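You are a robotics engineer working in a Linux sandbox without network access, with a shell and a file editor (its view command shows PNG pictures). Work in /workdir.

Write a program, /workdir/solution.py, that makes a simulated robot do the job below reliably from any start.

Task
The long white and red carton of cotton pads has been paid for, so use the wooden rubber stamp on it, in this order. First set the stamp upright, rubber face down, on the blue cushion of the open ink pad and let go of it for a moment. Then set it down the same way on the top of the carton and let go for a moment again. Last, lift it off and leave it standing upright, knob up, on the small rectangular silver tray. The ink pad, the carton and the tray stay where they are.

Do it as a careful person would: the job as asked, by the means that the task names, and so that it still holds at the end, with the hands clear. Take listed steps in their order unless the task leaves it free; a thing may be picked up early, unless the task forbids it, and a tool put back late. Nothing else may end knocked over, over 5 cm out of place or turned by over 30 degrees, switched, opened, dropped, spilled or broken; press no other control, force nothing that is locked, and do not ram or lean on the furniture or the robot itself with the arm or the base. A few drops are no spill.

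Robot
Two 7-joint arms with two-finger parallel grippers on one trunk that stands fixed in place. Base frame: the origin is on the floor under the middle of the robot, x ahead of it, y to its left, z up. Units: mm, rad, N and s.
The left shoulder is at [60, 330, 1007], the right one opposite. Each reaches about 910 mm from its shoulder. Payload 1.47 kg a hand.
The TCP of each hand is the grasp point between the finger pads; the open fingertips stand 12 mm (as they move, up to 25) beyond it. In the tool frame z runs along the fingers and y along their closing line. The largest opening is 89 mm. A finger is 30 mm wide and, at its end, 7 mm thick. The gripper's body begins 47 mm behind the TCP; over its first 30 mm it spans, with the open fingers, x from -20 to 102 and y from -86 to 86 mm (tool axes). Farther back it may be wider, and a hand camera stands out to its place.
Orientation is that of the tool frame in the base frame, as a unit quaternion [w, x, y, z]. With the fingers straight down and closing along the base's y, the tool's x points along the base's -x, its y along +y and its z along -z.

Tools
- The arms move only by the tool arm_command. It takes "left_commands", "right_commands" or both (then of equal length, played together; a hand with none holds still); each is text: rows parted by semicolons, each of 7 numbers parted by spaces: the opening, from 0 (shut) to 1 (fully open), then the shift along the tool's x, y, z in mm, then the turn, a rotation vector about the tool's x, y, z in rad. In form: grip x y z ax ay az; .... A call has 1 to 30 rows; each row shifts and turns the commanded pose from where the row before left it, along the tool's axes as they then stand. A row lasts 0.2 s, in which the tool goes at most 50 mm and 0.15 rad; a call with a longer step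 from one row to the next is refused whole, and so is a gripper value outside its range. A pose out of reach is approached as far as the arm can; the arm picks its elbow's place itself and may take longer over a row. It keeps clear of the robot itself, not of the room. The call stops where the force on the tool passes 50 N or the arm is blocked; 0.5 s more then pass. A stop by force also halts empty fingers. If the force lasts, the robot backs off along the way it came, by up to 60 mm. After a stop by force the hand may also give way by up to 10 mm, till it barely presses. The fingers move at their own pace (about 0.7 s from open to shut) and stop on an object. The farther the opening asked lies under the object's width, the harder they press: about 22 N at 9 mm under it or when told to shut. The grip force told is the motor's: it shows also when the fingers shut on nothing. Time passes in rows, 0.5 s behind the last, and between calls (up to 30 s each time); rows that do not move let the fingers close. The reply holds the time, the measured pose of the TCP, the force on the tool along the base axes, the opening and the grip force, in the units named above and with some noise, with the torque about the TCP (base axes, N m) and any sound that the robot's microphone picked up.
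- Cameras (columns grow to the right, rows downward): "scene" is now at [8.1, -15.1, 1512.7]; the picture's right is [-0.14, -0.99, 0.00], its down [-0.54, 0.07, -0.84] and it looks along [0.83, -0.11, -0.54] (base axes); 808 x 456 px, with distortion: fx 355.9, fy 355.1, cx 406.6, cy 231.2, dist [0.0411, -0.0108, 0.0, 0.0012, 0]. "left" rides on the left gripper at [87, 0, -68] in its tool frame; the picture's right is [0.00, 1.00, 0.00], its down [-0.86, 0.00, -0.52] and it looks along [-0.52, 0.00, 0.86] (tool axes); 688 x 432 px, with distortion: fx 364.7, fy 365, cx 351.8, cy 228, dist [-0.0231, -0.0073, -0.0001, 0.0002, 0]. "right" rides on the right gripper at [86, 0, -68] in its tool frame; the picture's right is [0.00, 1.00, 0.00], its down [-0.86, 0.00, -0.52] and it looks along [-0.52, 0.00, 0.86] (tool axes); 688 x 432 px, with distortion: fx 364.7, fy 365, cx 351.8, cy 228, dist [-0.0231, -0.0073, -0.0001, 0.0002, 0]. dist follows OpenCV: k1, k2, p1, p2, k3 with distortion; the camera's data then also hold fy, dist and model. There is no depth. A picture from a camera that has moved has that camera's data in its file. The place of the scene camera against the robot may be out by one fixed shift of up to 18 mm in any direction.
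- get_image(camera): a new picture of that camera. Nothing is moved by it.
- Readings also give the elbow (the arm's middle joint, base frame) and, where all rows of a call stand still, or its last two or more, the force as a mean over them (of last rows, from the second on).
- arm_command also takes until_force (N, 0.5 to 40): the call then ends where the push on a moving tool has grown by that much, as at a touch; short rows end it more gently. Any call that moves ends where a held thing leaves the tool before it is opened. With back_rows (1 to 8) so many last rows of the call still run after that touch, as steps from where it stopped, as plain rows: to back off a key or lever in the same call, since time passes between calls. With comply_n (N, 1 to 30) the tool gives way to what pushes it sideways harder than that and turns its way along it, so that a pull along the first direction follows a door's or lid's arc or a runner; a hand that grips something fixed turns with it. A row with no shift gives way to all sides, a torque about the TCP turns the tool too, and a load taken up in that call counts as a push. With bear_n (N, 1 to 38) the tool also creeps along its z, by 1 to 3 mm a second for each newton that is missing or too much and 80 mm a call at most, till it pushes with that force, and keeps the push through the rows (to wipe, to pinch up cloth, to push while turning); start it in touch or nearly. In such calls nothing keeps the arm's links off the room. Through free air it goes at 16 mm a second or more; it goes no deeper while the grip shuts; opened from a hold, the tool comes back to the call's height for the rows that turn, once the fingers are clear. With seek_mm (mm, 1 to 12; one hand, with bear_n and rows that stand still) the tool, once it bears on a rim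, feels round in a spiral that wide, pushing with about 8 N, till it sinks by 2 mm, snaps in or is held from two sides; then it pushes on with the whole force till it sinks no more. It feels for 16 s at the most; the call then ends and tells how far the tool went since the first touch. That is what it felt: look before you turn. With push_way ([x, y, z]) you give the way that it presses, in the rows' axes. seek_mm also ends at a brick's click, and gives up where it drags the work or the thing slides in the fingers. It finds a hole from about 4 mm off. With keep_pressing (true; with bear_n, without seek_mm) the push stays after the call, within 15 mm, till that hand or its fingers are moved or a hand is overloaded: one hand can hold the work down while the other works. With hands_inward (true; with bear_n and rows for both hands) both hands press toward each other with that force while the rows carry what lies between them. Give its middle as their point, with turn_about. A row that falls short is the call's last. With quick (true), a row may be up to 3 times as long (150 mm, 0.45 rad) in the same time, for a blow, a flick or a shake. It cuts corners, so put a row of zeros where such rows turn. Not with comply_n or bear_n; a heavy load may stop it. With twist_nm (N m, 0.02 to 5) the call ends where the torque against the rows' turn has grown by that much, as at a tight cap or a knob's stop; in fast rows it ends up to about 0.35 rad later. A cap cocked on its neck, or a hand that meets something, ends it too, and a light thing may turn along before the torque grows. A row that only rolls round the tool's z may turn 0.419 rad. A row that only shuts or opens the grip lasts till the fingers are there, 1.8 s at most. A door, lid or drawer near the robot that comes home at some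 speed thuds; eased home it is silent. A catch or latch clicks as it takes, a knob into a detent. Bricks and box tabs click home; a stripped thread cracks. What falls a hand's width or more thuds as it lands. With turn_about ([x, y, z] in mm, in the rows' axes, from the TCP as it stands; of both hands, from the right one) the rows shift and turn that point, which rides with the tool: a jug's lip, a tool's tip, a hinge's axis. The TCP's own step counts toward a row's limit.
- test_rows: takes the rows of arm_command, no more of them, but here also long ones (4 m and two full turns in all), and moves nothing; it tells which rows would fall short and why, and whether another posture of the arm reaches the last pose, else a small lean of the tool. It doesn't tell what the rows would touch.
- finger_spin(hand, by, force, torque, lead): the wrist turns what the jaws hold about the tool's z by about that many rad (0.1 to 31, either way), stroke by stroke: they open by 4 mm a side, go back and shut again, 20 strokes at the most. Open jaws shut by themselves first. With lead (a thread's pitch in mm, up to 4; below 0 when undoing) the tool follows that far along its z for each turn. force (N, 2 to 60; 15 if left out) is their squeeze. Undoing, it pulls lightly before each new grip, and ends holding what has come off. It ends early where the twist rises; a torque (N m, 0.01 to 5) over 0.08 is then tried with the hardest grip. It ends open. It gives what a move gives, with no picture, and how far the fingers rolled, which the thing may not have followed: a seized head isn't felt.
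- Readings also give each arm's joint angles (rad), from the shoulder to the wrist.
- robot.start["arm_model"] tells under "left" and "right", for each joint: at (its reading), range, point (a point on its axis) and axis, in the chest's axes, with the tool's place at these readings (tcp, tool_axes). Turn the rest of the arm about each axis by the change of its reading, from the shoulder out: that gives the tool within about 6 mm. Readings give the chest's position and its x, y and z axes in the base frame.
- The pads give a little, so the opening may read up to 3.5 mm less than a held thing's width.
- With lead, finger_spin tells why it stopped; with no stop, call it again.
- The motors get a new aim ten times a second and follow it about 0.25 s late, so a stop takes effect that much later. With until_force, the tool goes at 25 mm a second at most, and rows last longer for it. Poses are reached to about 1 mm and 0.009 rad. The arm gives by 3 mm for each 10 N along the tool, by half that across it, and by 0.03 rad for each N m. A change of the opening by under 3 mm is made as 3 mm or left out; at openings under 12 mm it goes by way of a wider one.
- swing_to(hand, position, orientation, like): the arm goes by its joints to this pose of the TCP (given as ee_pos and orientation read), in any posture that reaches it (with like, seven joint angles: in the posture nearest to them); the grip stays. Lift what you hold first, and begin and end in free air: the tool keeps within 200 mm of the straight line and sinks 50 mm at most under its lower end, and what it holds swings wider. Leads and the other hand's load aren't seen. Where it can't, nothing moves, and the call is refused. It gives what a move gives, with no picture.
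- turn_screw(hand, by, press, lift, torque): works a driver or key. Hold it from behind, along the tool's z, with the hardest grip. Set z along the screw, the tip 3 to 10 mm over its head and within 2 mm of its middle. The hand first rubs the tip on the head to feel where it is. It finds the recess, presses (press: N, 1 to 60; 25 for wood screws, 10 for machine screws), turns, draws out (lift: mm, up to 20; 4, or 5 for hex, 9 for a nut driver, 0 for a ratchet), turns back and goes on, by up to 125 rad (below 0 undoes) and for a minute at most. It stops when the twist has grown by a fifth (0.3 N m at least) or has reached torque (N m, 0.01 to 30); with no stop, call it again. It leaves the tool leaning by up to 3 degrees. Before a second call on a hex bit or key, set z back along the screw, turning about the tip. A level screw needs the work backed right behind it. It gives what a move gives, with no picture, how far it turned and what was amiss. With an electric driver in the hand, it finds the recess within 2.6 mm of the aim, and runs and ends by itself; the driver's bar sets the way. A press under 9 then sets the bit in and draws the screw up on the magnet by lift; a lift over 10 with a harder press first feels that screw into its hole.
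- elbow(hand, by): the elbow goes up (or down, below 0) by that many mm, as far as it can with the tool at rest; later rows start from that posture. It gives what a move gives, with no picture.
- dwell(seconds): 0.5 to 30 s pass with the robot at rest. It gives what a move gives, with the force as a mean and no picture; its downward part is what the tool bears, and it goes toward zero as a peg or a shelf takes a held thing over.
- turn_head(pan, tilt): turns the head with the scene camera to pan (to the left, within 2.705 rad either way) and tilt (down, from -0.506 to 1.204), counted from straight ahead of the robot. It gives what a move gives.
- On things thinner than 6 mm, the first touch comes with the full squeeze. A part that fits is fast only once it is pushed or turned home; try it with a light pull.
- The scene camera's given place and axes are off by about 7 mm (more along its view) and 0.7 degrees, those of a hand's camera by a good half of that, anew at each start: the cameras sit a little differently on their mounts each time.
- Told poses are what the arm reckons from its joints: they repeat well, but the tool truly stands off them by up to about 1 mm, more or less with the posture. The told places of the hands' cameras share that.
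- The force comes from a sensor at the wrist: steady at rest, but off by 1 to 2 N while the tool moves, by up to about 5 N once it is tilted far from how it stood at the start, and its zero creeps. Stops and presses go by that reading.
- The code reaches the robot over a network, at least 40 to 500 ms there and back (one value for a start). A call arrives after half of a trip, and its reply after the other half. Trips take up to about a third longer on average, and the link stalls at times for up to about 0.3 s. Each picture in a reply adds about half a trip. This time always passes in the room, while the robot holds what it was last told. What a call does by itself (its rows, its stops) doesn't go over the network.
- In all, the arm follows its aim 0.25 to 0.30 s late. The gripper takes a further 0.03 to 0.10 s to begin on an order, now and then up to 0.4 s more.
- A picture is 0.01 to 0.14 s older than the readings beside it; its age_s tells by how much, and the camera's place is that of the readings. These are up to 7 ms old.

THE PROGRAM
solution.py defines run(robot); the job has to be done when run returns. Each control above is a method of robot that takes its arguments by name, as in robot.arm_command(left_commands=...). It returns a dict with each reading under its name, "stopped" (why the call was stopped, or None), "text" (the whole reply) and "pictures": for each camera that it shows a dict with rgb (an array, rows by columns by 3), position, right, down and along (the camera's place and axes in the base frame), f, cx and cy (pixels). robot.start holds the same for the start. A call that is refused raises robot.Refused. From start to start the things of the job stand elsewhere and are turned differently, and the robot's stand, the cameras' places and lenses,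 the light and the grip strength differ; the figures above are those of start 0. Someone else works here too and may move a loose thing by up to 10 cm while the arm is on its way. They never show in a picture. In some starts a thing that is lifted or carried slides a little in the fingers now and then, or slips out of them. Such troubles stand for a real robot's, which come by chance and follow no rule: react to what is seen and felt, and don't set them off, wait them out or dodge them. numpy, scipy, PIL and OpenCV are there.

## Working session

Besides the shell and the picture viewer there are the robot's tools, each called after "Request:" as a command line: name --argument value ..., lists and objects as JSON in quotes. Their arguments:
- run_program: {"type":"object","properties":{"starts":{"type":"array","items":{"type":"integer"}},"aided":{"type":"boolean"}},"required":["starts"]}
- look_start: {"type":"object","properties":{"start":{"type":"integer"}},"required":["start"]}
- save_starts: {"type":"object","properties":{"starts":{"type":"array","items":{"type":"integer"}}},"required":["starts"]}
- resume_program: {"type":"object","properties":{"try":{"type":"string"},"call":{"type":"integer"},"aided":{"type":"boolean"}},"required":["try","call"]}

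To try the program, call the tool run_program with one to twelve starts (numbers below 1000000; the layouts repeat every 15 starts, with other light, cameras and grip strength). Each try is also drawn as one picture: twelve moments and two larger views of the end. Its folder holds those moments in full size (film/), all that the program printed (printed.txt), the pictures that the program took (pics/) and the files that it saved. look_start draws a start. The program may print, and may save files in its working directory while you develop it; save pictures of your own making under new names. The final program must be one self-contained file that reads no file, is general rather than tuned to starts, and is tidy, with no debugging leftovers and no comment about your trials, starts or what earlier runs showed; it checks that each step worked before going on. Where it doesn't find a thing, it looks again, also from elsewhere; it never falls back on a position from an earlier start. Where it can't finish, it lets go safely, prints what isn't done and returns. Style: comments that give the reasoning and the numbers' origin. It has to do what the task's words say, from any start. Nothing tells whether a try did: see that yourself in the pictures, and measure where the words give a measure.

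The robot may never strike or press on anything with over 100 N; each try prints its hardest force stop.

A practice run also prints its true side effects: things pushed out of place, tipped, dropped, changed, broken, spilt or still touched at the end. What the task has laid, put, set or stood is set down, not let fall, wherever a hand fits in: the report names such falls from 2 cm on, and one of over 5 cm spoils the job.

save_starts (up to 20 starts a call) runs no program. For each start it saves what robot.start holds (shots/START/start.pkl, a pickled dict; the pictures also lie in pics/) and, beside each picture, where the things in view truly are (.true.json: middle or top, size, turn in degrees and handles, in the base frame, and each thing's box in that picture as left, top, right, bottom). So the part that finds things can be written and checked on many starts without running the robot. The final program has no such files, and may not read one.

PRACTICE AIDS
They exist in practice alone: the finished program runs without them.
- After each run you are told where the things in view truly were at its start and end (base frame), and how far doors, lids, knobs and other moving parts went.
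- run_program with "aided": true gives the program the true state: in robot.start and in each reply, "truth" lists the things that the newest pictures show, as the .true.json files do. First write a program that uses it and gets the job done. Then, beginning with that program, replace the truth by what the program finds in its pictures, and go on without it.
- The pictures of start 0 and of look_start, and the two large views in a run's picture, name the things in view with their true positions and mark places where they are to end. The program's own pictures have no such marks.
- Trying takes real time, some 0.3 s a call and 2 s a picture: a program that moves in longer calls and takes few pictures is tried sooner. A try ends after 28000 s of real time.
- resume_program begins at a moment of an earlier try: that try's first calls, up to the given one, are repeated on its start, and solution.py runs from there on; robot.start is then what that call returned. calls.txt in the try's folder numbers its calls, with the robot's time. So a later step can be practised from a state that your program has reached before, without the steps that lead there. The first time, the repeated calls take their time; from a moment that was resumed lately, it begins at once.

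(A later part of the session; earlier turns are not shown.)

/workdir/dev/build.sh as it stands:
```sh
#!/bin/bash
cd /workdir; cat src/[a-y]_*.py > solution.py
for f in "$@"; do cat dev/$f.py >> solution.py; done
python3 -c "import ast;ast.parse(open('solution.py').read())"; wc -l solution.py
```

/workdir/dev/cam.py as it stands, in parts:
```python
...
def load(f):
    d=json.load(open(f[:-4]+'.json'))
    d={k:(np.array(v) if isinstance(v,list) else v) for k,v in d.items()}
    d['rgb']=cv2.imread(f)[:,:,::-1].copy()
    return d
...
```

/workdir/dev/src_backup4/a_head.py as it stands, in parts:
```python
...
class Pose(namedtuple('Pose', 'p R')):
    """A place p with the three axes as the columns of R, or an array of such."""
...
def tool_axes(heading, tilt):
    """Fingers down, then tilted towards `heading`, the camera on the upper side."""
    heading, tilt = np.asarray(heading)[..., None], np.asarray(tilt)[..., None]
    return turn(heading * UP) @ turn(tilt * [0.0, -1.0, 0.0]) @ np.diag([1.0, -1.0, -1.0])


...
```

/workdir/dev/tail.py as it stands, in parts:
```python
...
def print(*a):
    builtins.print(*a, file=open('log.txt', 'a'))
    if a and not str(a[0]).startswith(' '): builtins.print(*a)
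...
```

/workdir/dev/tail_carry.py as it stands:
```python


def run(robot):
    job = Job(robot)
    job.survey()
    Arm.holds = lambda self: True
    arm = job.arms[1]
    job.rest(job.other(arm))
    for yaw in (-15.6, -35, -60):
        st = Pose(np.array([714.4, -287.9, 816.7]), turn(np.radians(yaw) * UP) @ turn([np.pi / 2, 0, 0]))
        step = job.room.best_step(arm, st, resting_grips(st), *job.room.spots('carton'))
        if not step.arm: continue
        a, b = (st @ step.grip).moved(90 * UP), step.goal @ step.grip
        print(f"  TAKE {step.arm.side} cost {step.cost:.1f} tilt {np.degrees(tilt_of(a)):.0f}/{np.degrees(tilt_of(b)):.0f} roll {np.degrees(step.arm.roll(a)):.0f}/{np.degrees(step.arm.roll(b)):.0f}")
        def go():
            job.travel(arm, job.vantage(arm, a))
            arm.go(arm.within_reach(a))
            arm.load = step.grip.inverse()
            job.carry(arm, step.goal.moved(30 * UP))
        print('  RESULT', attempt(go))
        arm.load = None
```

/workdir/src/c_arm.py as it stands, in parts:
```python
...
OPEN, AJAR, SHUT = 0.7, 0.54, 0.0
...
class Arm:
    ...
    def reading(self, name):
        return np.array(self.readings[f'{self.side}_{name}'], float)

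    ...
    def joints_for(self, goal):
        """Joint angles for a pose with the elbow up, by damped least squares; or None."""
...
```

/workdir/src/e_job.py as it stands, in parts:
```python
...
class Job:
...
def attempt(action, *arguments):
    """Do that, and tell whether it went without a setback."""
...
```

```bash
cd /workdir; python3 - <<'E'
import pickle,json,numpy as np
d=pickle.load(open('shots/210/start.pkl','rb'))
m=json.loads(json.dumps(d['arm_model'],default=lambda a:np.asarray(a).tolist()))
open('dev/tail_carry.py','w').write('''

def run(robot):
    robot.start.setdefault('arm_model', %r)
    job = Job(robot)
    arm = job.arms[1]
    arm.opening = SHUT
    goal = Pose(np.array([632.6, -421.0, 1052.7]), tool_axes(np.radians(22), np.radians(95)))
    print('joints', arm.joints_for(goal), arm.reading('joint angles'), arm.reading('grip_width'))
    print(attempt(arm.swing, goal))
'''%m)
E
dev/build.sh tail tail_carry
```

```text
1446 solution.py
```

Request:
resume_program --try "018_start210" --call 62 --aided true

```text
start 210: the program ran to its end; ended at 147 s after 3 calls; force stops 0; side effects: stamp is still touched; picture: runs/022_start210/film.png
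truly, at the start (base frame, mm): rubber stamp middle [758.0, -297.0, 839.0], turned 78.0 degrees; ink pad top [694.0, -6.0, 814.0], turned -16.0 degrees; cotton pad carton middle [645.0, -417.0, 831.0], turned -68.0 degrees; silver tray top [772.0, 187.0, 804.0], turned 13.0 degrees; ink pad middle [704.0, 29.0, 808.0], turned -16.0 degrees; silver display tray middle [772.0, 187.0, 804.0], turned 13.0 degrees
truly, at the end (base frame, mm): rubber stamp middle [645.0, -416.0, 1029.0], turned -68.0 degrees; ink pad top [694.0, -6.0, 814.0], turned -16.0 degrees; cotton pad carton middle [645.0, -417.0, 831.0], turned -68.0 degrees; silver tray top [772.0, 187.0, 804.0], turned 13.0 degrees
truly, parts that move: coil winder crank turns from 0 (shut) to 360 (open) degrees: 0 at the start, 0 to 0 on the way, 0 at the end; copper wire reel turns from 0 (shut) to 360 (open) degrees: 0 at the start, 0 to 0 on the way, 0 at the end
joints [-0.44675464  0.05625745  0.01927357  2.34770606  2.23492077  1.16220002
 -2.58181777] [ 0.112  0.719 -0.044  0.766 -0.052  1.689  1.92 ] 31.4
True
```

```bash
cd /workdir; cat runs/021*/log.txt | sed 's/ F=.* w=/ w=/; s/, /,/g' | cut -c1-170
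```

```text
cat: 'runs/021*/log.txt': No such file or directory
```

```bash
cd /workdir; cat runs/022*/log.txt | sed 's/ F=.* w=/ w=/; s/, /,/g' | cut -c1-170
```

```text
joints [-0.44675464  0.05625745  0.01927357  2.34770606  2.23492077  1.16220002
 -2.58181777] [ 0.112  0.719 -0.044  0.766 -0.052  1.689  1.92 ] 31.4
   140.0 r swing1  p=[693.7,-291.5,1050.7] h-106 t5 w=31.4 g=27.6 q=[0.11,0.72,-0.04,0.77,-0.05,1.69,1.92] 
   144.0 r swing1  p=[662.3,-355.9,1053.0] h22 t31 w=31.4 g=27.4 q=[-0.08,0.08,-0.02,1.88,0.38,0.73,-0.72] 
   147.1 r swing1  p=[632.7,-421.7,1052.8] h22 t95 w=31.4 g=27.4 q=[-0.28,0.06,-0.16,2.35,2.24,1.17,-2.58] 
True
```

```bash
cd /workdir; dev/build.sh tail; cp -r src dev/src_backup5
```

```text
1436 solution.py
```

Request:
run_program --starts '[212,213,214,215,216,217,218,219,220,221,222,223]' --aided true

```text
start 212: the program ran to its end; ended at 174 s after 76 calls; force stops 0; side effects: none; picture: runs/023_start212/film.png
truly, at the start (base frame, mm): rubber stamp middle [541.0, 25.0, 839.0], turned 146.0 degrees; ink pad top [554.0, 209.0, 814.0], turned -103.0 degrees; cotton pad carton middle [717.0, -112.0, 831.0], turned -90.0 degrees; silver tray top [682.0, 524.0, 804.0], turned -82.0 degrees; ink pad middle [589.0, 201.0, 808.0], turned -103.0 degrees
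truly, at the end (base frame, mm): rubber stamp middle [681.0, 533.0, 843.0], turned 111.0 degrees; ink pad top [553.0, 209.0, 814.0], turned -103.0 degrees; cotton pad carton middle [717.0, -112.0, 831.0], turned -90.0 degrees; silver tray top [682.0, 524.0, 804.0], turned -82.0 degrees; ink pad middle [589.0, 201.0, 808.0], turned -103.0 degrees; silver display tray middle [682.0, 524.0, 804.0], turned -82.0 degrees
truly, parts that move: coil winder crank turns from 0 (shut) to 360 (open) degrees: 0 at the start, 0 to 0 on the way, 0 at the end; punch case lid turns from 0 (shut) to 105 (open) degrees: -0 at the start, -0 to -0 on the way, -0 at the end; copper wire reel turns from 0 (shut) to 360 (open) degrees: 0 at the start, 0 to 0 on the way, 0 at the end; ultrasonic cleaner lid turns from 0 (shut) to 98 (open) degrees: -0 at the start, -0 to -0 on the way, -0 at the end
The stamp stands on the ink pad.
The stamp stands on the carton.
The stamp stands on the tray.

start 213: the program ran to its end; ended at 163 s after 74 calls; force stops 0; side effects: none; picture: runs/023_start213/film.png
truly, at the start (base frame, mm): rubber stamp middle [556.0, -438.0, 839.0], turned 171.0 degrees; ink pad top [557.0, -204.0, 814.0], turned -105.0 degrees; cotton pad carton middle [647.0, -456.0, 831.0], turned -80.0 degrees; silver tray top [679.0, 232.0, 804.0], turned 87.0 degrees; ink pad middle [592.0, -213.0, 808.0], turned -105.0 degrees
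truly, at the end (base frame, mm): rubber stamp middle [680.0, 232.0, 843.0], turned -75.0 degrees; ink pad top [558.0, -202.0, 814.0], turned -105.0 degrees; cotton pad carton middle [647.0, -456.0, 831.0], turned -80.0 degrees; silver tray top [679.0, 232.0, 804.0], turned 87.0 degrees; ink pad middle [593.0, -212.0, 808.0], turned -105.0 degrees; spray bottle trigger middle [815.0, 611.0, 1025.0], turned to -0.0 degrees (shut 0.0, open 20.0)
truly, parts that move: spray bottle trigger turns from 0 (shut) to 20 (open) degrees: -0 at the start, -0 to -0 on the way, -0 at the end; coil winder crank turns from 0 (shut) to 360 (open) degrees: 0 at the start, 0 to 0 on the way, 0 at the end; copper wire reel turns from 0 (shut) to 360 (open) degrees: 0 at the start, 0 to 0 on the way, 0 at the end
The stamp stands on the ink pad.
The stamp stands on the carton.
The stamp stands on the tray.

start 214: the program ran to its end; ended at 310 s after 148 calls; force stops 0; side effects: none; picture: runs/023_start214/film.png
truly, at the start (base frame, mm): rubber stamp middle [662.0, -235.0, 839.0], turned -167.0 degrees; ink pad top [702.0, 91.0, 814.0], turned 79.0 degrees; cotton pad carton middle [674.0, -477.0, 831.0], turned -113.0 degrees; silver tray top [714.0, 245.0, 804.0], turned 19.0 degrees; ink pad middle [666.0, 98.0, 808.0], turned 79.0 degrees
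truly, at the end (base frame, mm): rubber stamp middle [718.0, 243.0, 843.0], turned -10.0 degrees; ink pad top [710.0, 101.0, 814.0], turned 83.0 degrees; cotton pad carton middle [674.0, -477.0, 831.0], turned -113.0 degrees; silver tray top [714.0, 245.0, 804.0], turned 19.0 degrees
truly, parts that move: copper wire reel turns from 0 (shut) to 360 (open) degrees: 0 at the start, 0 to 0 on the way, 0 at the end
The stamp has slipped out of the right hand.
The left hand did not arrive: stopped in row 11 (left hand): the force on the tool changed by as much as was asked; the commanded pose now lies on the row's line, as far along as the tool got.
The left hand did not arrive: stopped in row 11 (left hand): the force on the tool changed by as much as was asked; the commanded pose now lies on the row's line, as far along as the tool got.
The stamp has slipped out of the left hand.
The stamp stands on the ink pad.
The stamp stands on the carton.
The stamp stands on the tray.

start 215: the program ran to its end; ended at 328 s after 137 calls; force stops 0; side effects: none; picture: runs/023_start215/film.png
truly, at the start (base frame, mm): rubber stamp middle [659.0, -349.0, 839.0], turned -100.0 degrees; ink pad top [632.0, -47.0, 814.0], turned -165.0 degrees; cotton pad carton middle [665.0, -606.0, 831.0], turned 53.0 degrees; silver tray top [655.0, 117.0, 804.0], turned -86.0 degrees; ink pad middle [642.0, -82.0, 808.0], turned -165.0 degrees; silver display tray middle [655.0, 117.0, 804.0], turned -86.0 degrees
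truly, at the end (base frame, mm): rubber stamp middle [655.0, 119.0, 843.0], turned 95.0 degrees; ink pad top [632.0, -47.0, 814.0], turned -165.0 degrees; cotton pad carton middle [664.0, -606.0, 831.0], turned 53.0 degrees; silver tray top [655.0, 117.0, 804.0], turned -86.0 degrees
truly, parts that move: coil winder crank turns from 0 (shut) to 360 (open) degrees: 0 at the start, 0 to 0 on the way, 0 at the end; copper wire reel turns from 0 (shut) to 360 (open) degrees: 0 at the start, 0 to 0 on the way, 0 at the end; punch guide turns from 0 (shut) to 100 (open) degrees: -0 at the start, -0 to -0 on the way, -0 at the end
The stamp stands on the ink pad.
The stamp has slipped out of the right hand.
The stamp is not where it was expected.
The stamp met nothing to stand on.
The stamp stands on the carton.
The stamp stands on the tray.

start 216: the program ran to its end; ended at 174 s after 76 calls; force stops 0; side effects: none; picture: runs/023_start216/film.png
truly, at the start (base frame, mm): rubber stamp middle [618.0, -351.0, 839.0], turned 43.0 degrees; ink pad top [577.0, -17.0, 814.0], turned -65.0 degrees; cotton pad carton middle [615.0, -565.0, 831.0], turned 70.0 degrees; silver tray top [618.0, 283.0, 804.0], turned -99.0 degrees; ink pad middle [610.0, -2.0, 808.0], turned -65.0 degrees; silver display tray middle [618.0, 283.0, 804.0], turned -99.0 degrees
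truly, at the end (base frame, mm): rubber stamp middle [611.0, 284.0, 843.0], turned 95.0 degrees; ink pad top [577.0, -17.0, 814.0], turned -65.0 degrees; cotton pad carton middle [615.0, -565.0, 831.0], turned 70.0 degrees; silver tray top [618.0, 283.0, 804.0], turned -99.0 degrees; silver display tray middle [618.0, 283.0, 804.0], turned -99.0 degrees
truly, parts that move: coil winder crank turns from 0 (shut) to 360 (open) degrees: 0 at the start, 0 to 0 on the way, 0 at the end; copper wire reel turns from 0 (shut) to 360 (open) degrees: 0 at the start, 0 to 0 on the way, 0 at the end; punch case lid turns from 0 (shut) to 105 (open) degrees: -0 at the start, -0 to -0 on the way, -0 at the end; ultrasonic cleaner start key slides from 0 (shut) to 2 (open) mm: -0 at the start, -0 to -0 on the way, -0 at the end
The stamp stands on the ink pad.
The stamp stands on the carton.
The stamp stands on the tray.

start 217: the program ran to its end; ended at 308 s after 148 calls; force stops 0; side effects: none; picture: runs/023_start217/film.png
truly, at the start (base frame, mm): rubber stamp middle [596.0, 13.0, 839.0], turned -38.0 degrees; ink pad top [664.0, 284.0, 814.0], turned -72.0 degrees; cotton pad carton middle [626.0, -149.0, 831.0], turned -39.0 degrees; silver tray top [669.0, 450.0, 804.0], turned 171.0 degrees; ink pad middle [698.0, 296.0, 808.0], turned -72.0 degrees
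truly, at the end (base frame, mm): rubber stamp middle [669.0, 451.0, 843.0], turned -37.0 degrees; ink pad top [663.0, 285.0, 814.0], turned -71.0 degrees; cotton pad carton middle [626.0, -149.0, 831.0], turned -39.0 degrees; silver tray top [669.0, 450.0, 804.0], turned 171.0 degrees; silver display tray middle [669.0, 450.0, 804.0], turned 171.0 degrees; ink pad middle [697.0, 296.0, 808.0], turned -71.0 degrees
truly, parts that move: punch case lid turns from 0 (shut) to 105 (open) degrees: -0 at the start, -0 to -0 on the way, -0 at the end; ultrasonic cleaner start key slides from 0 (shut) to 2 (open) mm: -0 at the start, -0 to -0 on the way, -0 at the end; spray bottle trigger turns from 0 (shut) to 20 (open) degrees: -0 at the start, -0 to -0 on the way, -0 at the end
The stamp has slipped out of the left hand.
The stamp stands on the ink pad.
The stamp stands on the carton.
The stamp has slipped out of the left hand.
The stamp is not where it was expected.
The stamp stands on the tray.

start 218: the program ran to its end; ended at 306 s after 150 calls; force stops 0; side effects: none; picture: runs/023_start218/film.png
truly, at the start (base frame, mm): rubber stamp middle [601.0, -294.0, 839.0], turned -169.0 degrees; ink pad top [630.0, -79.0, 814.0], turned 156.0 degrees; cotton pad carton middle [645.0, -587.0, 831.0], turned -87.0 degrees; silver tray top [667.0, 152.0, 804.0], turned -90.0 degrees; ink pad middle [615.0, -112.0, 808.0], turned 156.0 degrees; silver display tray middle [667.0, 152.0, 804.0], turned -90.0 degrees
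truly, at the end (base frame, mm): rubber stamp middle [667.0, 156.0, 843.0], turned 90.0 degrees; ink pad top [629.0, -78.0, 814.0], turned 156.0 degrees; cotton pad carton middle [645.0, -586.0, 831.0], turned -87.0 degrees; silver tray top [667.0, 152.0, 804.0], turned -90.0 degrees
truly, parts that move: copper wire reel turns from 0 (shut) to 360 (open) degrees: 0 at the start, 0 to 0 on the way, 0 at the end; coil winder crank turns from 0 (shut) to 360 (open) degrees: 0 at the start, 0 to 0 on the way, 0 at the end; punch case lid turns from 0 (shut) to 105 (open) degrees: -0 at the start, -0 to -0 on the way, -0 at the end; ultrasonic cleaner start key slides from 0 (shut) to 2 (open) mm: -0 at the start, -0 to -0 on the way, -0 at the end
The stamp has slipped out of the right hand.
The stamp stands on the ink pad.
The stamp stands on the carton.
The stamp has slipped out of the right hand.
The stamp has slipped out of the right hand.
The stamp has slipped out of the right hand.
The stamp stands on the tray.

start 219: the program ran to its end; ended at 231 s after 105 calls; force stops 0; side effects: none; picture: runs/023_start219/film.png
truly, at the start (base frame, mm): rubber stamp middle [697.0, -170.0, 839.0], turned -108.0 degrees; ink pad top [518.0, -113.0, 814.0], turned -81.0 degrees; cotton pad carton middle [682.0, -460.0, 831.0], turned -108.0 degrees; silver tray top [628.0, 391.0, 804.0], turned 76.0 degrees; ink pad middle [554.0, -107.0, 808.0], turned -81.0 degrees
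truly, at the end (base frame, mm): rubber stamp middle [637.0, 382.0, 843.0], turned 78.0 degrees; ink pad top [517.0, -111.0, 814.0], turned -81.0 degrees; cotton pad carton middle [682.0, -460.0, 831.0], turned -108.0 degrees; silver tray top [628.0, 391.0, 804.0], turned 76.0 degrees; silver display tray middle [628.0, 391.0, 804.0], turned 76.0 degrees; spray bottle trigger middle [815.0, 611.0, 1025.0], turned to -0.0 degrees (shut 0.0, open 20.0)
truly, parts that move: spray bottle trigger turns from 0 (shut) to 20 (open) degrees: -0 at the start, -0 to -0 on the way, -0 at the end; punch case lid turns from 0 (shut) to 105 (open) degrees: -0 at the start, -0 to -0 on the way, -0 at the end; coil winder crank turns from 0 (shut) to 360 (open) degrees: 0 at the start, 0 to 0 on the way, 0 at the end; copper wire reel turns from 0 (shut) to 360 (open) degrees: 0 at the start, 0 to 0 on the way, 0 at the end
The stamp stands on the ink pad.
The stamp stands on the carton.
The stamp has slipped out of the left hand.
The stamp stands on the tray.

start 220: the program ran to its end; ended at 213 s after 92 calls; force stops 0; side effects: none; picture: runs/023_start220/film.png
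truly, at the start (base frame, mm): rubber stamp middle [564.0, -261.0, 839.0], turned 57.0 degrees; ink pad top [616.0, -103.0, 814.0], turned -105.0 degrees; cotton pad carton middle [763.0, -605.0, 831.0], turned -93.0 degrees; silver tray top [645.0, 325.0, 804.0], turned 67.0 degrees; ink pad middle [651.0, -112.0, 808.0], turned -105.0 degrees
truly, at the end (base frame, mm): rubber stamp middle [639.0, 323.0, 843.0], turned -164.0 degrees; ink pad top [616.0, -103.0, 814.0], turned -105.0 degrees; cotton pad carton middle [763.0, -605.0, 831.0], turned -93.0 degrees; silver tray top [645.0, 325.0, 804.0], turned 67.0 degrees; silver display tray middle [645.0, 325.0, 804.0], turned 67.0 degrees
truly, parts that move: spray bottle trigger turns from 0 (shut) to 20 (open) degrees: -0 at the start, -0 to -0 on the way, -0 at the end; coil winder crank turns from 0 (shut) to 360 (open) degrees: 0 at the start, 0 to 0 on the way, 0 at the end; copper wire reel turns from 0 (shut) to 360 (open) degrees: 0 at the start, 0 to 0 on the way, 0 at the end; punch guide turns from 0 (shut) to 100 (open) degrees: -0 at the start, -0 to -0 on the way, -0 at the end; punch case lid turns from 0 (shut) to 105 (open) degrees: -0 at the start, -0 to -0 on the way, -0 at the end
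The stamp stands on the ink pad.
The stamp stands on the carton.
The stamp has moved.
The stamp is not where it was expected.
The stamp stands on the tray.

start 221: the program ran to its end; ended at 168 s after 74 calls; force stops 0; side effects: none; picture: runs/023_start221/film.png
truly, at the start (base frame, mm): rubber stamp middle [614.0, -212.0, 839.0], turned -74.0 degrees; ink pad top [696.0, -61.0, 814.0], turned 92.0 degrees; cotton pad carton middle [768.0, -315.0, 831.0], turned -74.0 degrees; silver tray top [650.0, 189.0, 804.0], turned 164.0 degrees; silver display tray middle [650.0, 189.0, 804.0], turned 164.0 degrees; ink pad middle [660.0, -62.0, 808.0], turned 92.0 degrees
truly, at the end (base frame, mm): rubber stamp middle [661.0, 181.0, 843.0], turned -18.0 degrees; ink pad top [696.0, -61.0, 814.0], turned 92.0 degrees; cotton pad carton middle [768.0, -315.0, 831.0], turned -74.0 degrees; silver tray top [650.0, 189.0, 804.0], turned 164.0 degrees
The stamp stands on the ink pad.
The stamp stands on the carton.
The stamp stands on the tray.

start 222: the program ran to its end; ended at 235 s after 111 calls; force stops 0; side effects: none; picture: runs/023_start222/film.png
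truly, at the start (base frame, mm): rubber stamp middle [696.0, -108.0, 839.0], turned -13.0 degrees; ink pad top [552.0, -73.0, 814.0], turned -173.0 degrees; cotton pad carton middle [664.0, -509.0, 831.0], turned -98.0 degrees; silver tray top [633.0, 306.0, 804.0], turned 102.0 degrees; ink pad middle [557.0, -109.0, 808.0], turned -173.0 degrees; silver display tray middle [633.0, 306.0, 804.0], turned 102.0 degrees
truly, at the end (base frame, mm): rubber stamp middle [632.0, 309.0, 843.0], turned 150.0 degrees; ink pad top [554.0, -73.0, 814.0], turned -173.0 degrees; cotton pad carton middle [664.0, -509.0, 831.0], turned -98.0 degrees; silver tray top [633.0, 306.0, 804.0], turned 102.0 degrees; silver display tray middle [633.0, 306.0, 804.0], turned 102.0 degrees
truly, parts that move: spray bottle trigger turns from 0 (shut) to 20 (open) degrees: -0 at the start, -0 to -0 on the way, -0 at the end; coil winder crank turns from 0 (shut) to 360 (open) degrees: 0 at the start, 0 to 0 on the way, 0 at the end; punch case lid turns from 0 (shut) to 105 (open) degrees: -0 at the start, -0 to -0 on the way, -0 at the end; punch guide turns from 0 (shut) to 100 (open) degrees: -0 at the start, -0 to -0 on the way, -0 at the end; copper wire reel turns from 0 (shut) to 360 (open) degrees: 0 at the start, 0 to 0 on the way, 0 at the end
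The stamp stands on the ink pad.
The stamp stands on the carton.
The stamp has slipped out of the right hand.
The stamp has slipped out of the left hand.
The stamp stands on the tray.

start 223: the program ran to its end; ended at 180 s after 75 calls; force stops 0; side effects: none; picture: runs/023_start223/film.png
truly, at the start (base frame, mm): rubber stamp middle [710.0, -269.0, 839.0], turned -26.0 degrees; ink pad top [616.0, -10.0, 814.0], turned 155.0 degrees; cotton pad carton middle [629.0, -343.0, 831.0], turned 1.0 degrees; silver tray top [603.0, 181.0, 804.0], turned -107.0 degrees; silver display tray middle [603.0, 181.0, 804.0], turned -107.0 degrees; ink pad middle [601.0, -43.0, 808.0], turned 155.0 degrees
truly, at the end (base frame, mm): rubber stamp middle [603.0, 182.0, 843.0], turned 59.0 degrees; ink pad top [617.0, -9.0, 814.0], turned 155.0 degrees; cotton pad carton middle [629.0, -343.0, 831.0], turned 1.0 degrees; silver tray top [603.0, 181.0, 804.0], turned -107.0 degrees; silver display tray middle [603.0, 181.0, 804.0], turned -107.0 degrees
truly, parts that move: coil winder crank turns from 0 (shut) to 360 (open) degrees: 0 at the start, 0 to 0 on the way, 0 at the end; copper wire reel turns from 0 (shut) to 360 (open) degrees: 0 at the start, 0 to 0 on the way, 0 at the end
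The stamp stands on the ink pad.
The stamp stands on the carton.
The stamp stands on the tray.
```

```bash
cd /workdir; ls; ls runs | tail -30; cat dev/build.sh; wc -l src/*.py; diff -r src dev/src_backup5 && echo same
```

```text
dev
pics
runs
shots
solution.py
src
start0
017_start121
018_start200
018_start201
018_start202
018_start203
018_start204
018_start205
018_start206
018_start207
018_start208
018_start209
018_start210
018_start211
019_start202
019_start205
019_start210
020_start210
022_start210
023_start212
023_start213
023_start214
023_start215
023_start216
023_start217
023_start218
023_start219
023_start220
023_start221
023_start222
023_start223
#!/bin/bash
cd /workdir; cat src/[a-y]_*.py > solution.py
for f in "$@"; do cat dev/$f.py >> solution.py; done
python3 -c "import ast;ast.parse(open('solution.py').read())"; wc -l solution.py
  114 src/a_head.py
  428 src/b_vision.py
  210 src/c_arm.py
  205 src/d_plan.py
  420 src/e_job.py
 1377 total
same
```

```bash
cd /workdir; cat src/a_head.py src/c_arm.py
```

```text
"""Ink a rubber stamp, stamp the carton with it and stand it on the tray.

The hand cameras find the things by fitting their outlines and colours. The
stamp goes from place to place held by its knob, and from one hand to the other
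where neither reaches both places. Every step is checked by feel and by sight,
and done again from a new look if it did not work.

Lengths are in mm, angles in rad. Sizes of things were measured in pictures.
"""
from collections import namedtuple
from itertools import cycle

import cv2
import numpy as np
from scipy.spatial.transform import Rotation

UP = np.array([0.0, 0.0, 1.0])
HANDS = ('left', 'right')
RANDOM = np.random.default_rng(0)

# The stamp's own frame has its origin in the middle of the knob, z pointing
# away from the rubber and x along the block.
KNOB = 15.9                              # radius of the knob
FOOT = 62.0                              # from the knob's middle to the rubber face
BLOCK = np.array([30.6, 14.7, 7.0])      # half sizes of the wooden block
BLOCK_AT = np.array([0.0, 0.0, -52.0])   # its middle
NECK = [(-41, 8.5), (-35, 8.0), (-29, 7.6), (-23, 8.1), (-18, 10.0), (-14, 11.5), (-10, 13.1)]  # z, radius

# Half length and half width of the face that the stamp is set on, and the
# height of that face over the table.
FACE = {'pad': (48.0, 29.0, 14.0), 'carton': (122.5, 24.0, 62.0), 'tray': (59.0, 39.0, 4.0)}
# The same for the whole thing. The pad's open lid may lie on either side.
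BODY = {'pad': (55.0, 108.0, 16.0), 'carton': (122.5, 24.0, 62.0), 'tray': (65.0, 45.0, 9.0)}


# ---------------------------------------------------------------- geometry

class Pose(namedtuple('Pose', 'p R')):
    """A place p with the three axes as the columns of R, or an array of such."""

    def __matmul__(self, inner):
        return Pose(self.p + (self.R @ inner.p[..., None])[..., 0], self.R @ inner.R)

    def at(self, index):
        return Pose(self.p[index], self.R[index])

    def inverse(self):
        return Pose(-self.R.T @ self.p, self.R.T)

    def moved(self, shift):
        return Pose(self.p + shift, self.R)

    def points(self, local):
        return self.p + np.asarray(local, float) @ self.R.T

    def local(self, points):
        return (np.asarray(points, float) - self.p) @ self.R


def turn(vector):
    return Rotation.from_rotvec(vector).as_matrix()


def unit(v):
    return v / np.maximum(np.linalg.norm(v, axis=-1, keepdims=True), 1e-9)


def grid(*axes):
    return np.stack(np.meshgrid(*axes, indexing='ij'), -1).reshape(-1, len(axes))


def corners(half):
    return grid((-1, 1), (-1, 1), (-1, 1)) * np.asarray(half, float)


def wrap(angle):
    return (angle + np.pi) % (2 * np.pi) - np.pi


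def angle_between(a, b):
    return float(Rotation.from_matrix(a.R.T @ b.R).magnitude())


def tool_axes(heading, tilt):
    """Fingers down, then tilted towards `heading`, the camera on the upper side."""
    heading, tilt = np.asarray(heading)[..., None], np.asarray(tilt)[..., None]
    return turn(heading * UP) @ turn(tilt * [0.0, -1.0, 0.0]) @ np.diag([1.0, -1.0, -1.0])


def heading_of(tool):
    return np.arctan2(tool.R[..., 0, 1], -tool.R[..., 1, 1])


def tilt_of(tool):
    return np.arccos(np.clip(-tool.R[..., 2, 2], -1, 1))


def backed(tool, distance):
    return tool.moved(-distance * tool.R[..., 2])


def not_below(tool, height):
    return tool.moved(max(height - tool.p[2], 0) * UP)


def upright(stamp):
    """Within 8 degrees, which is twice what a fit may be off."""
    return stamp.R[2, 2] > np.cos(0.14)


def outside(pose, half, points):
    """How far points lie outside a level rectangle (below 0: inside)."""
    over = np.abs(pose.local(points)[..., :2]) - half[:2]
    return np.linalg.norm(np.maximum(over, 0), axis=-1) + np.minimum(over.max(-1), 0)


# -------------------------------------------------------------------- arms

# Openings as shares of the widest, 89 mm: wide to see the stamp between the
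# fingers, 8 mm to each side of the knob to get past neighbours, and the full grip.
OPEN, AJAR, SHUT = 0.7, 0.54, 0.0
STAMP_HULL = np.vstack([BLOCK_AT + corners(BLOCK + [0, 0, 3]), corners([KNOB - 2] * 3)])
STAMP_OUTLINE = 1.08 * STAMP_HULL   # what it hides in a picture, with room for the fit's error
# The wrist's last bend lies 247 mm behind the TCP and 76 mm off the tool's axis,
# and gets 649 mm from the shoulder at most (all from the arm's model).
WRIST_BACK, WRIST_ASIDE, WRIST_REACH = 247.0, 76.0, 649.0
CAMERA_AT, CAMERA_LOOKS = np.array([86.5, 0, -68]), np.array([-0.52, 0, 0.86])     # in the tool frame
VIEW_TILT = 0.54    # with this tilt a hand's camera looks straight down
LEVEL_TILT = 1.4    # from here on the wrist is turned over, or that bend would hang down to the table


class Setback(Exception):
    """A step did not work. It is done again from a new look."""


class Refusal(Setback):
    """The robot would not make a move, and nothing has moved."""


class Arm:
    """One arm with its gripper and camera. Both arms share one dict of readings."""

    def __init__(self, robot, side, readings):
        self.robot, self.side, self.readings = robot, side, readings
        self.outward = 1 if side == 'left' else -1
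        chest = Pose(np.array(readings['chest position']), np.array(readings['chest axes']).T)
        model = readings['arm_model'][side]
        self.model_joints, self.limits = np.array(model['at']), np.array(model['range'])
        self.pivots, self.axes = chest.points(model['point']), unit(np.array(model['axis']) @ chest.R.T)
        self.model_tool = chest @ Pose(np.array(model['tcp']), np.array(model['tool_axes']).T)
        self.shoulder = self.pivots[0]
        self.opening = 1.0
        self.mount = np.zeros(3)    # the camera's true place against its told one
        self.load = None            # the held stamp, in the tool's frame

    def reading(self, name):
        return np.array(self.readings[f'{self.side}_{name}'], float)

    @property
    def pose(self):
        return Pose(self.reading('ee_pos'), Rotation.from_quat(np.roll(self.reading('orientation'), -1)).as_matrix())

    def holds(self):
        """Whether something keeps the fingers apart. The neck is 15 mm thick."""
        return self.opening == SHUT and self.reading('grip_width') > 10

    # Where the arm can go

    def bearing(self, tool):
        return np.arctan2(tool.p[..., 1] - self.shoulder[1], tool.p[..., 0] - self.shoulder[0])

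    def roll(self, tool):
        """How far the tool's heading is off the line from the shoulder."""
        return wrap(heading_of(tool) - self.bearing(tool))

    def spare_reach(self, tool):
        fingers = tool.R[..., 2]
        wrist = tool.p - WRIST_BACK * fingers - self.shoulder
        across = np.linalg.norm(np.cross(wrist, fingers), axis=-1)
        return WRIST_REACH - np.hypot((wrist * fingers).sum(-1), across - WRIST_ASIDE)

    def within_reach(self, tool):
        """That pose, drawn towards the shoulder at its height as far as need be."""
        shifts = np.arange(0, 400, 2)[:, None] * unit((self.shoulder - tool.p) * [1, 1, 0])
        return tool.moved(shifts[np.minimum(self.spare_reach(tool.moved(shifts)), 10).argmax()])

    def aimed(self, tool, point):
        """That pose within reach, and turned till the point is well inside the
        picture: 0.3 rad off its middle at most, where its upper edge is 0.56 off."""
        for _ in range(3):
            tool = self.within_reach(tool)
            off = np.cross(CAMERA_LOOKS, unit(tool.local(point) - CAMERA_AT))
            tool = Pose(tool.p, tool.R @ turn(unit(off) * max(np.linalg.norm(off) - 0.3, 0)))
        return self.within_reach(tool)

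    def lowered_nose(self, tool, limit):
        """That pose, tilted back towards 30 degrees as far as `limit` and the reach allow."""
        for dip in np.arange(min(limit, np.arcsin(tool.R[2, 0]) - 0.52), 0, -0.04):
            dipped = Pose(tool.p, tool.R @ turn([0, -dip, 0]))
            if self.spare_reach(dipped) > 50:
                return dipped
        return tool

    def joints_for(self, goal):
        """Joint angles for a pose with the elbow up, by damped least squares; or None."""
        bearing, roll = -self.outward * self.bearing(goal), -self.outward * self.roll(goal)
        joints = np.array([bearing, -0.16, 0, 1.9, 0, 0.87, -roll])
        if tilt_of(goal) > LEVEL_TILT:
            side = np.copysign(1, roll)
            joints = np.array([bearing - 0.2 * side, 0.1, 0.1 * side, 2.5, 2.2 * side, 1.1, -2.6 * side])
        for _ in range(80):
            joints = np.clip(joints, self.limits[:, 0] + 0.05, self.limits[:, 1] - 0.05)
            link, pivots, axes = Pose(np.zeros(3), np.eye(3)), [], []
            for pivot, axis, R in zip(self.pivots, self.axes, turn(self.axes * (joints - self.model_joints)[:, None])):
                pivots.append(link.points(pivot))
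                axes.append(link.R @ axis)
                link = link @ Pose(pivot - R @ pivot, R)
            tool = link @ self.model_tool
            # 300 mm of shift weigh as much as a radian.
            error = np.r_[(goal.p - tool.p) / 300, Rotation.from_matrix(goal.R @ tool.R.T).as_rotvec()]
            if np.linalg.norm(error) < 2e-3:
                return joints
            effect = np.hstack([np.cross(axes, tool.p - pivots) / 300, axes]).T
            change = effect.T @ np.linalg.solve(effect @ effect.T + 2e-3 * np.eye(6), error)
            joints = joints + change * 0.3 / max(np.abs(change).max(), 0.3)
        return None

    # Moves

    def call(self, control, **arguments):
        """Run a control, and notice if it has cost the hand its load."""
        try:
            reply = getattr(self.robot, control)(**arguments)
        except self.robot.Refused as why:
            raise Refusal(f'The {self.side} arm refused a move: {why}')
        self.readings.update(reply)
        if self.load is not None and not self.holds():
            raise Setback(f'The stamp has slipped out of the {self.side} hand.')
        return reply['stopped']

    def as_commands(self, steps):
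        rows = (' '.join(f'{value:.4f}' for value in (self.opening, *step)) for step in steps)
        return {f'{self.side}_commands': '; '.join(rows)}

    def steps_along(self, path, pace, spin=0.12):
        """Steps of `pace` mm and `spin` rad at most, each in the tool's axes of its time."""
        steps = []
        for a, b in zip([self.pose, *path], path):
            twist = Rotation.from_matrix(a.R.T @ b.R).as_rotvec()
            count = int(max(np.linalg.norm(b.p - a.p) / pace, np.linalg.norm(twist) / spin)) + 1
            steps += [np.r_[(b.p - a.p) @ a.R @ turn(twist * i / count), twist] / count for i in range(count)]
        return steps

    def can_follow(self, path):
        """Try that path without moving. A test takes only 30 rows, but also long ones."""
        stride = len(path) // 30 + 1
        steps = self.steps_along(path[(len(path) - 1) % stride::stride], np.inf, np.inf)
        return f'{self.side} hand would fall short' not in self.robot.test_rows(**self.as_commands(steps))

    def follow(self, path, pace=30.0, **options):
        """Go through these poses in straight lines; tells why if it was stopped."""
        steps = self.steps_along(path, pace)
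        for first in range(0, len(steps), 30):
            stopped = self.call('arm_command', **self.as_commands(steps[first:first + 30]), **options)
            if stopped:
                return stopped
        return None

    def is_at(self, goal):
        """Near enough: the arm gives by 3 mm for 10 N, and a grip that a low edge
        stops 8 mm short still has the knob's middle between the fingers."""
        return np.linalg.norm(self.pose.p - goal.p) < 8 and angle_between(self.pose, goal) < 0.06

    def expect(self, goal, stopped):
        if not self.is_at(goal):
            raise Setback(f'The {self.side} hand did not arrive: {stopped or "out of reach"}.')

    def go(self, goal, pace=30.0, **options):
        self.expect(goal, self.follow([goal], pace, **options))

    def swing(self, goal):
        """Go by the joints. Where the hand has too far to both roll and tilt, the
        robot finds no way; then it is first rolled, with the wrist in its usual bend."""
        try:
            self.swing_directly(goal)
        except Refusal:
            between = not_below(Pose((self.pose.p + goal.p) / 2, tool_axes(heading_of(goal), VIEW_TILT)), goal.p[2])
            self.swing_directly(self.within_reach(between))
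            self.swing_directly(goal)

    def swing_directly(self, goal):
        joints = self.joints_for(goal)
        posture = {} if joints is None else {'like': joints.tolist()}
        orientation = np.roll(Rotation.from_matrix(goal.R).as_quat(), 1).tolist()
        self.expect(goal, self.call('swing_to', hand=self.side, position=goal.p.tolist(),
                                    orientation=orientation, **posture))

    def set_jaws(self, opening):
        self.opening, self.load = opening, None
        self.call('arm_command', **self.as_commands([np.zeros(6)]))

    def bear_down(self, force):
        """Push straight down with this force for a second and a half."""
        self.call('arm_command', **self.as_commands(np.zeros((8, 6))),
                  bear_n=float(force), push_way=(-UP @ self.pose.R).tolist())

    # Sight

    def shot(self):
        return self.robot.get_image(camera=self.side)['pictures'][self.side], self.pose

    def picture(self, shot, tool):
        """That shot, without the fingers and what they hold."""
        picture = Picture(shot, tool.R @ self.mount)
        half, tip = self.reading('grip_width') / 2, fingertip(self.reading('grip_width')) + 1
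        finger = [(half - 1.5, tip), (half + 9, tip), (half - 1.5, -25), (half + 20, -25)]
        for side in (-1, 1):
            picture.hide(tool.points([(x, side * y, z) for x in (-17, 17) for y, z in finger]))
        if self.load is not None:
            picture.hide((tool @ self.load).points(STAMP_OUTLINE))
        return picture

    def look(self):
        return self.picture(*self.shot())
```

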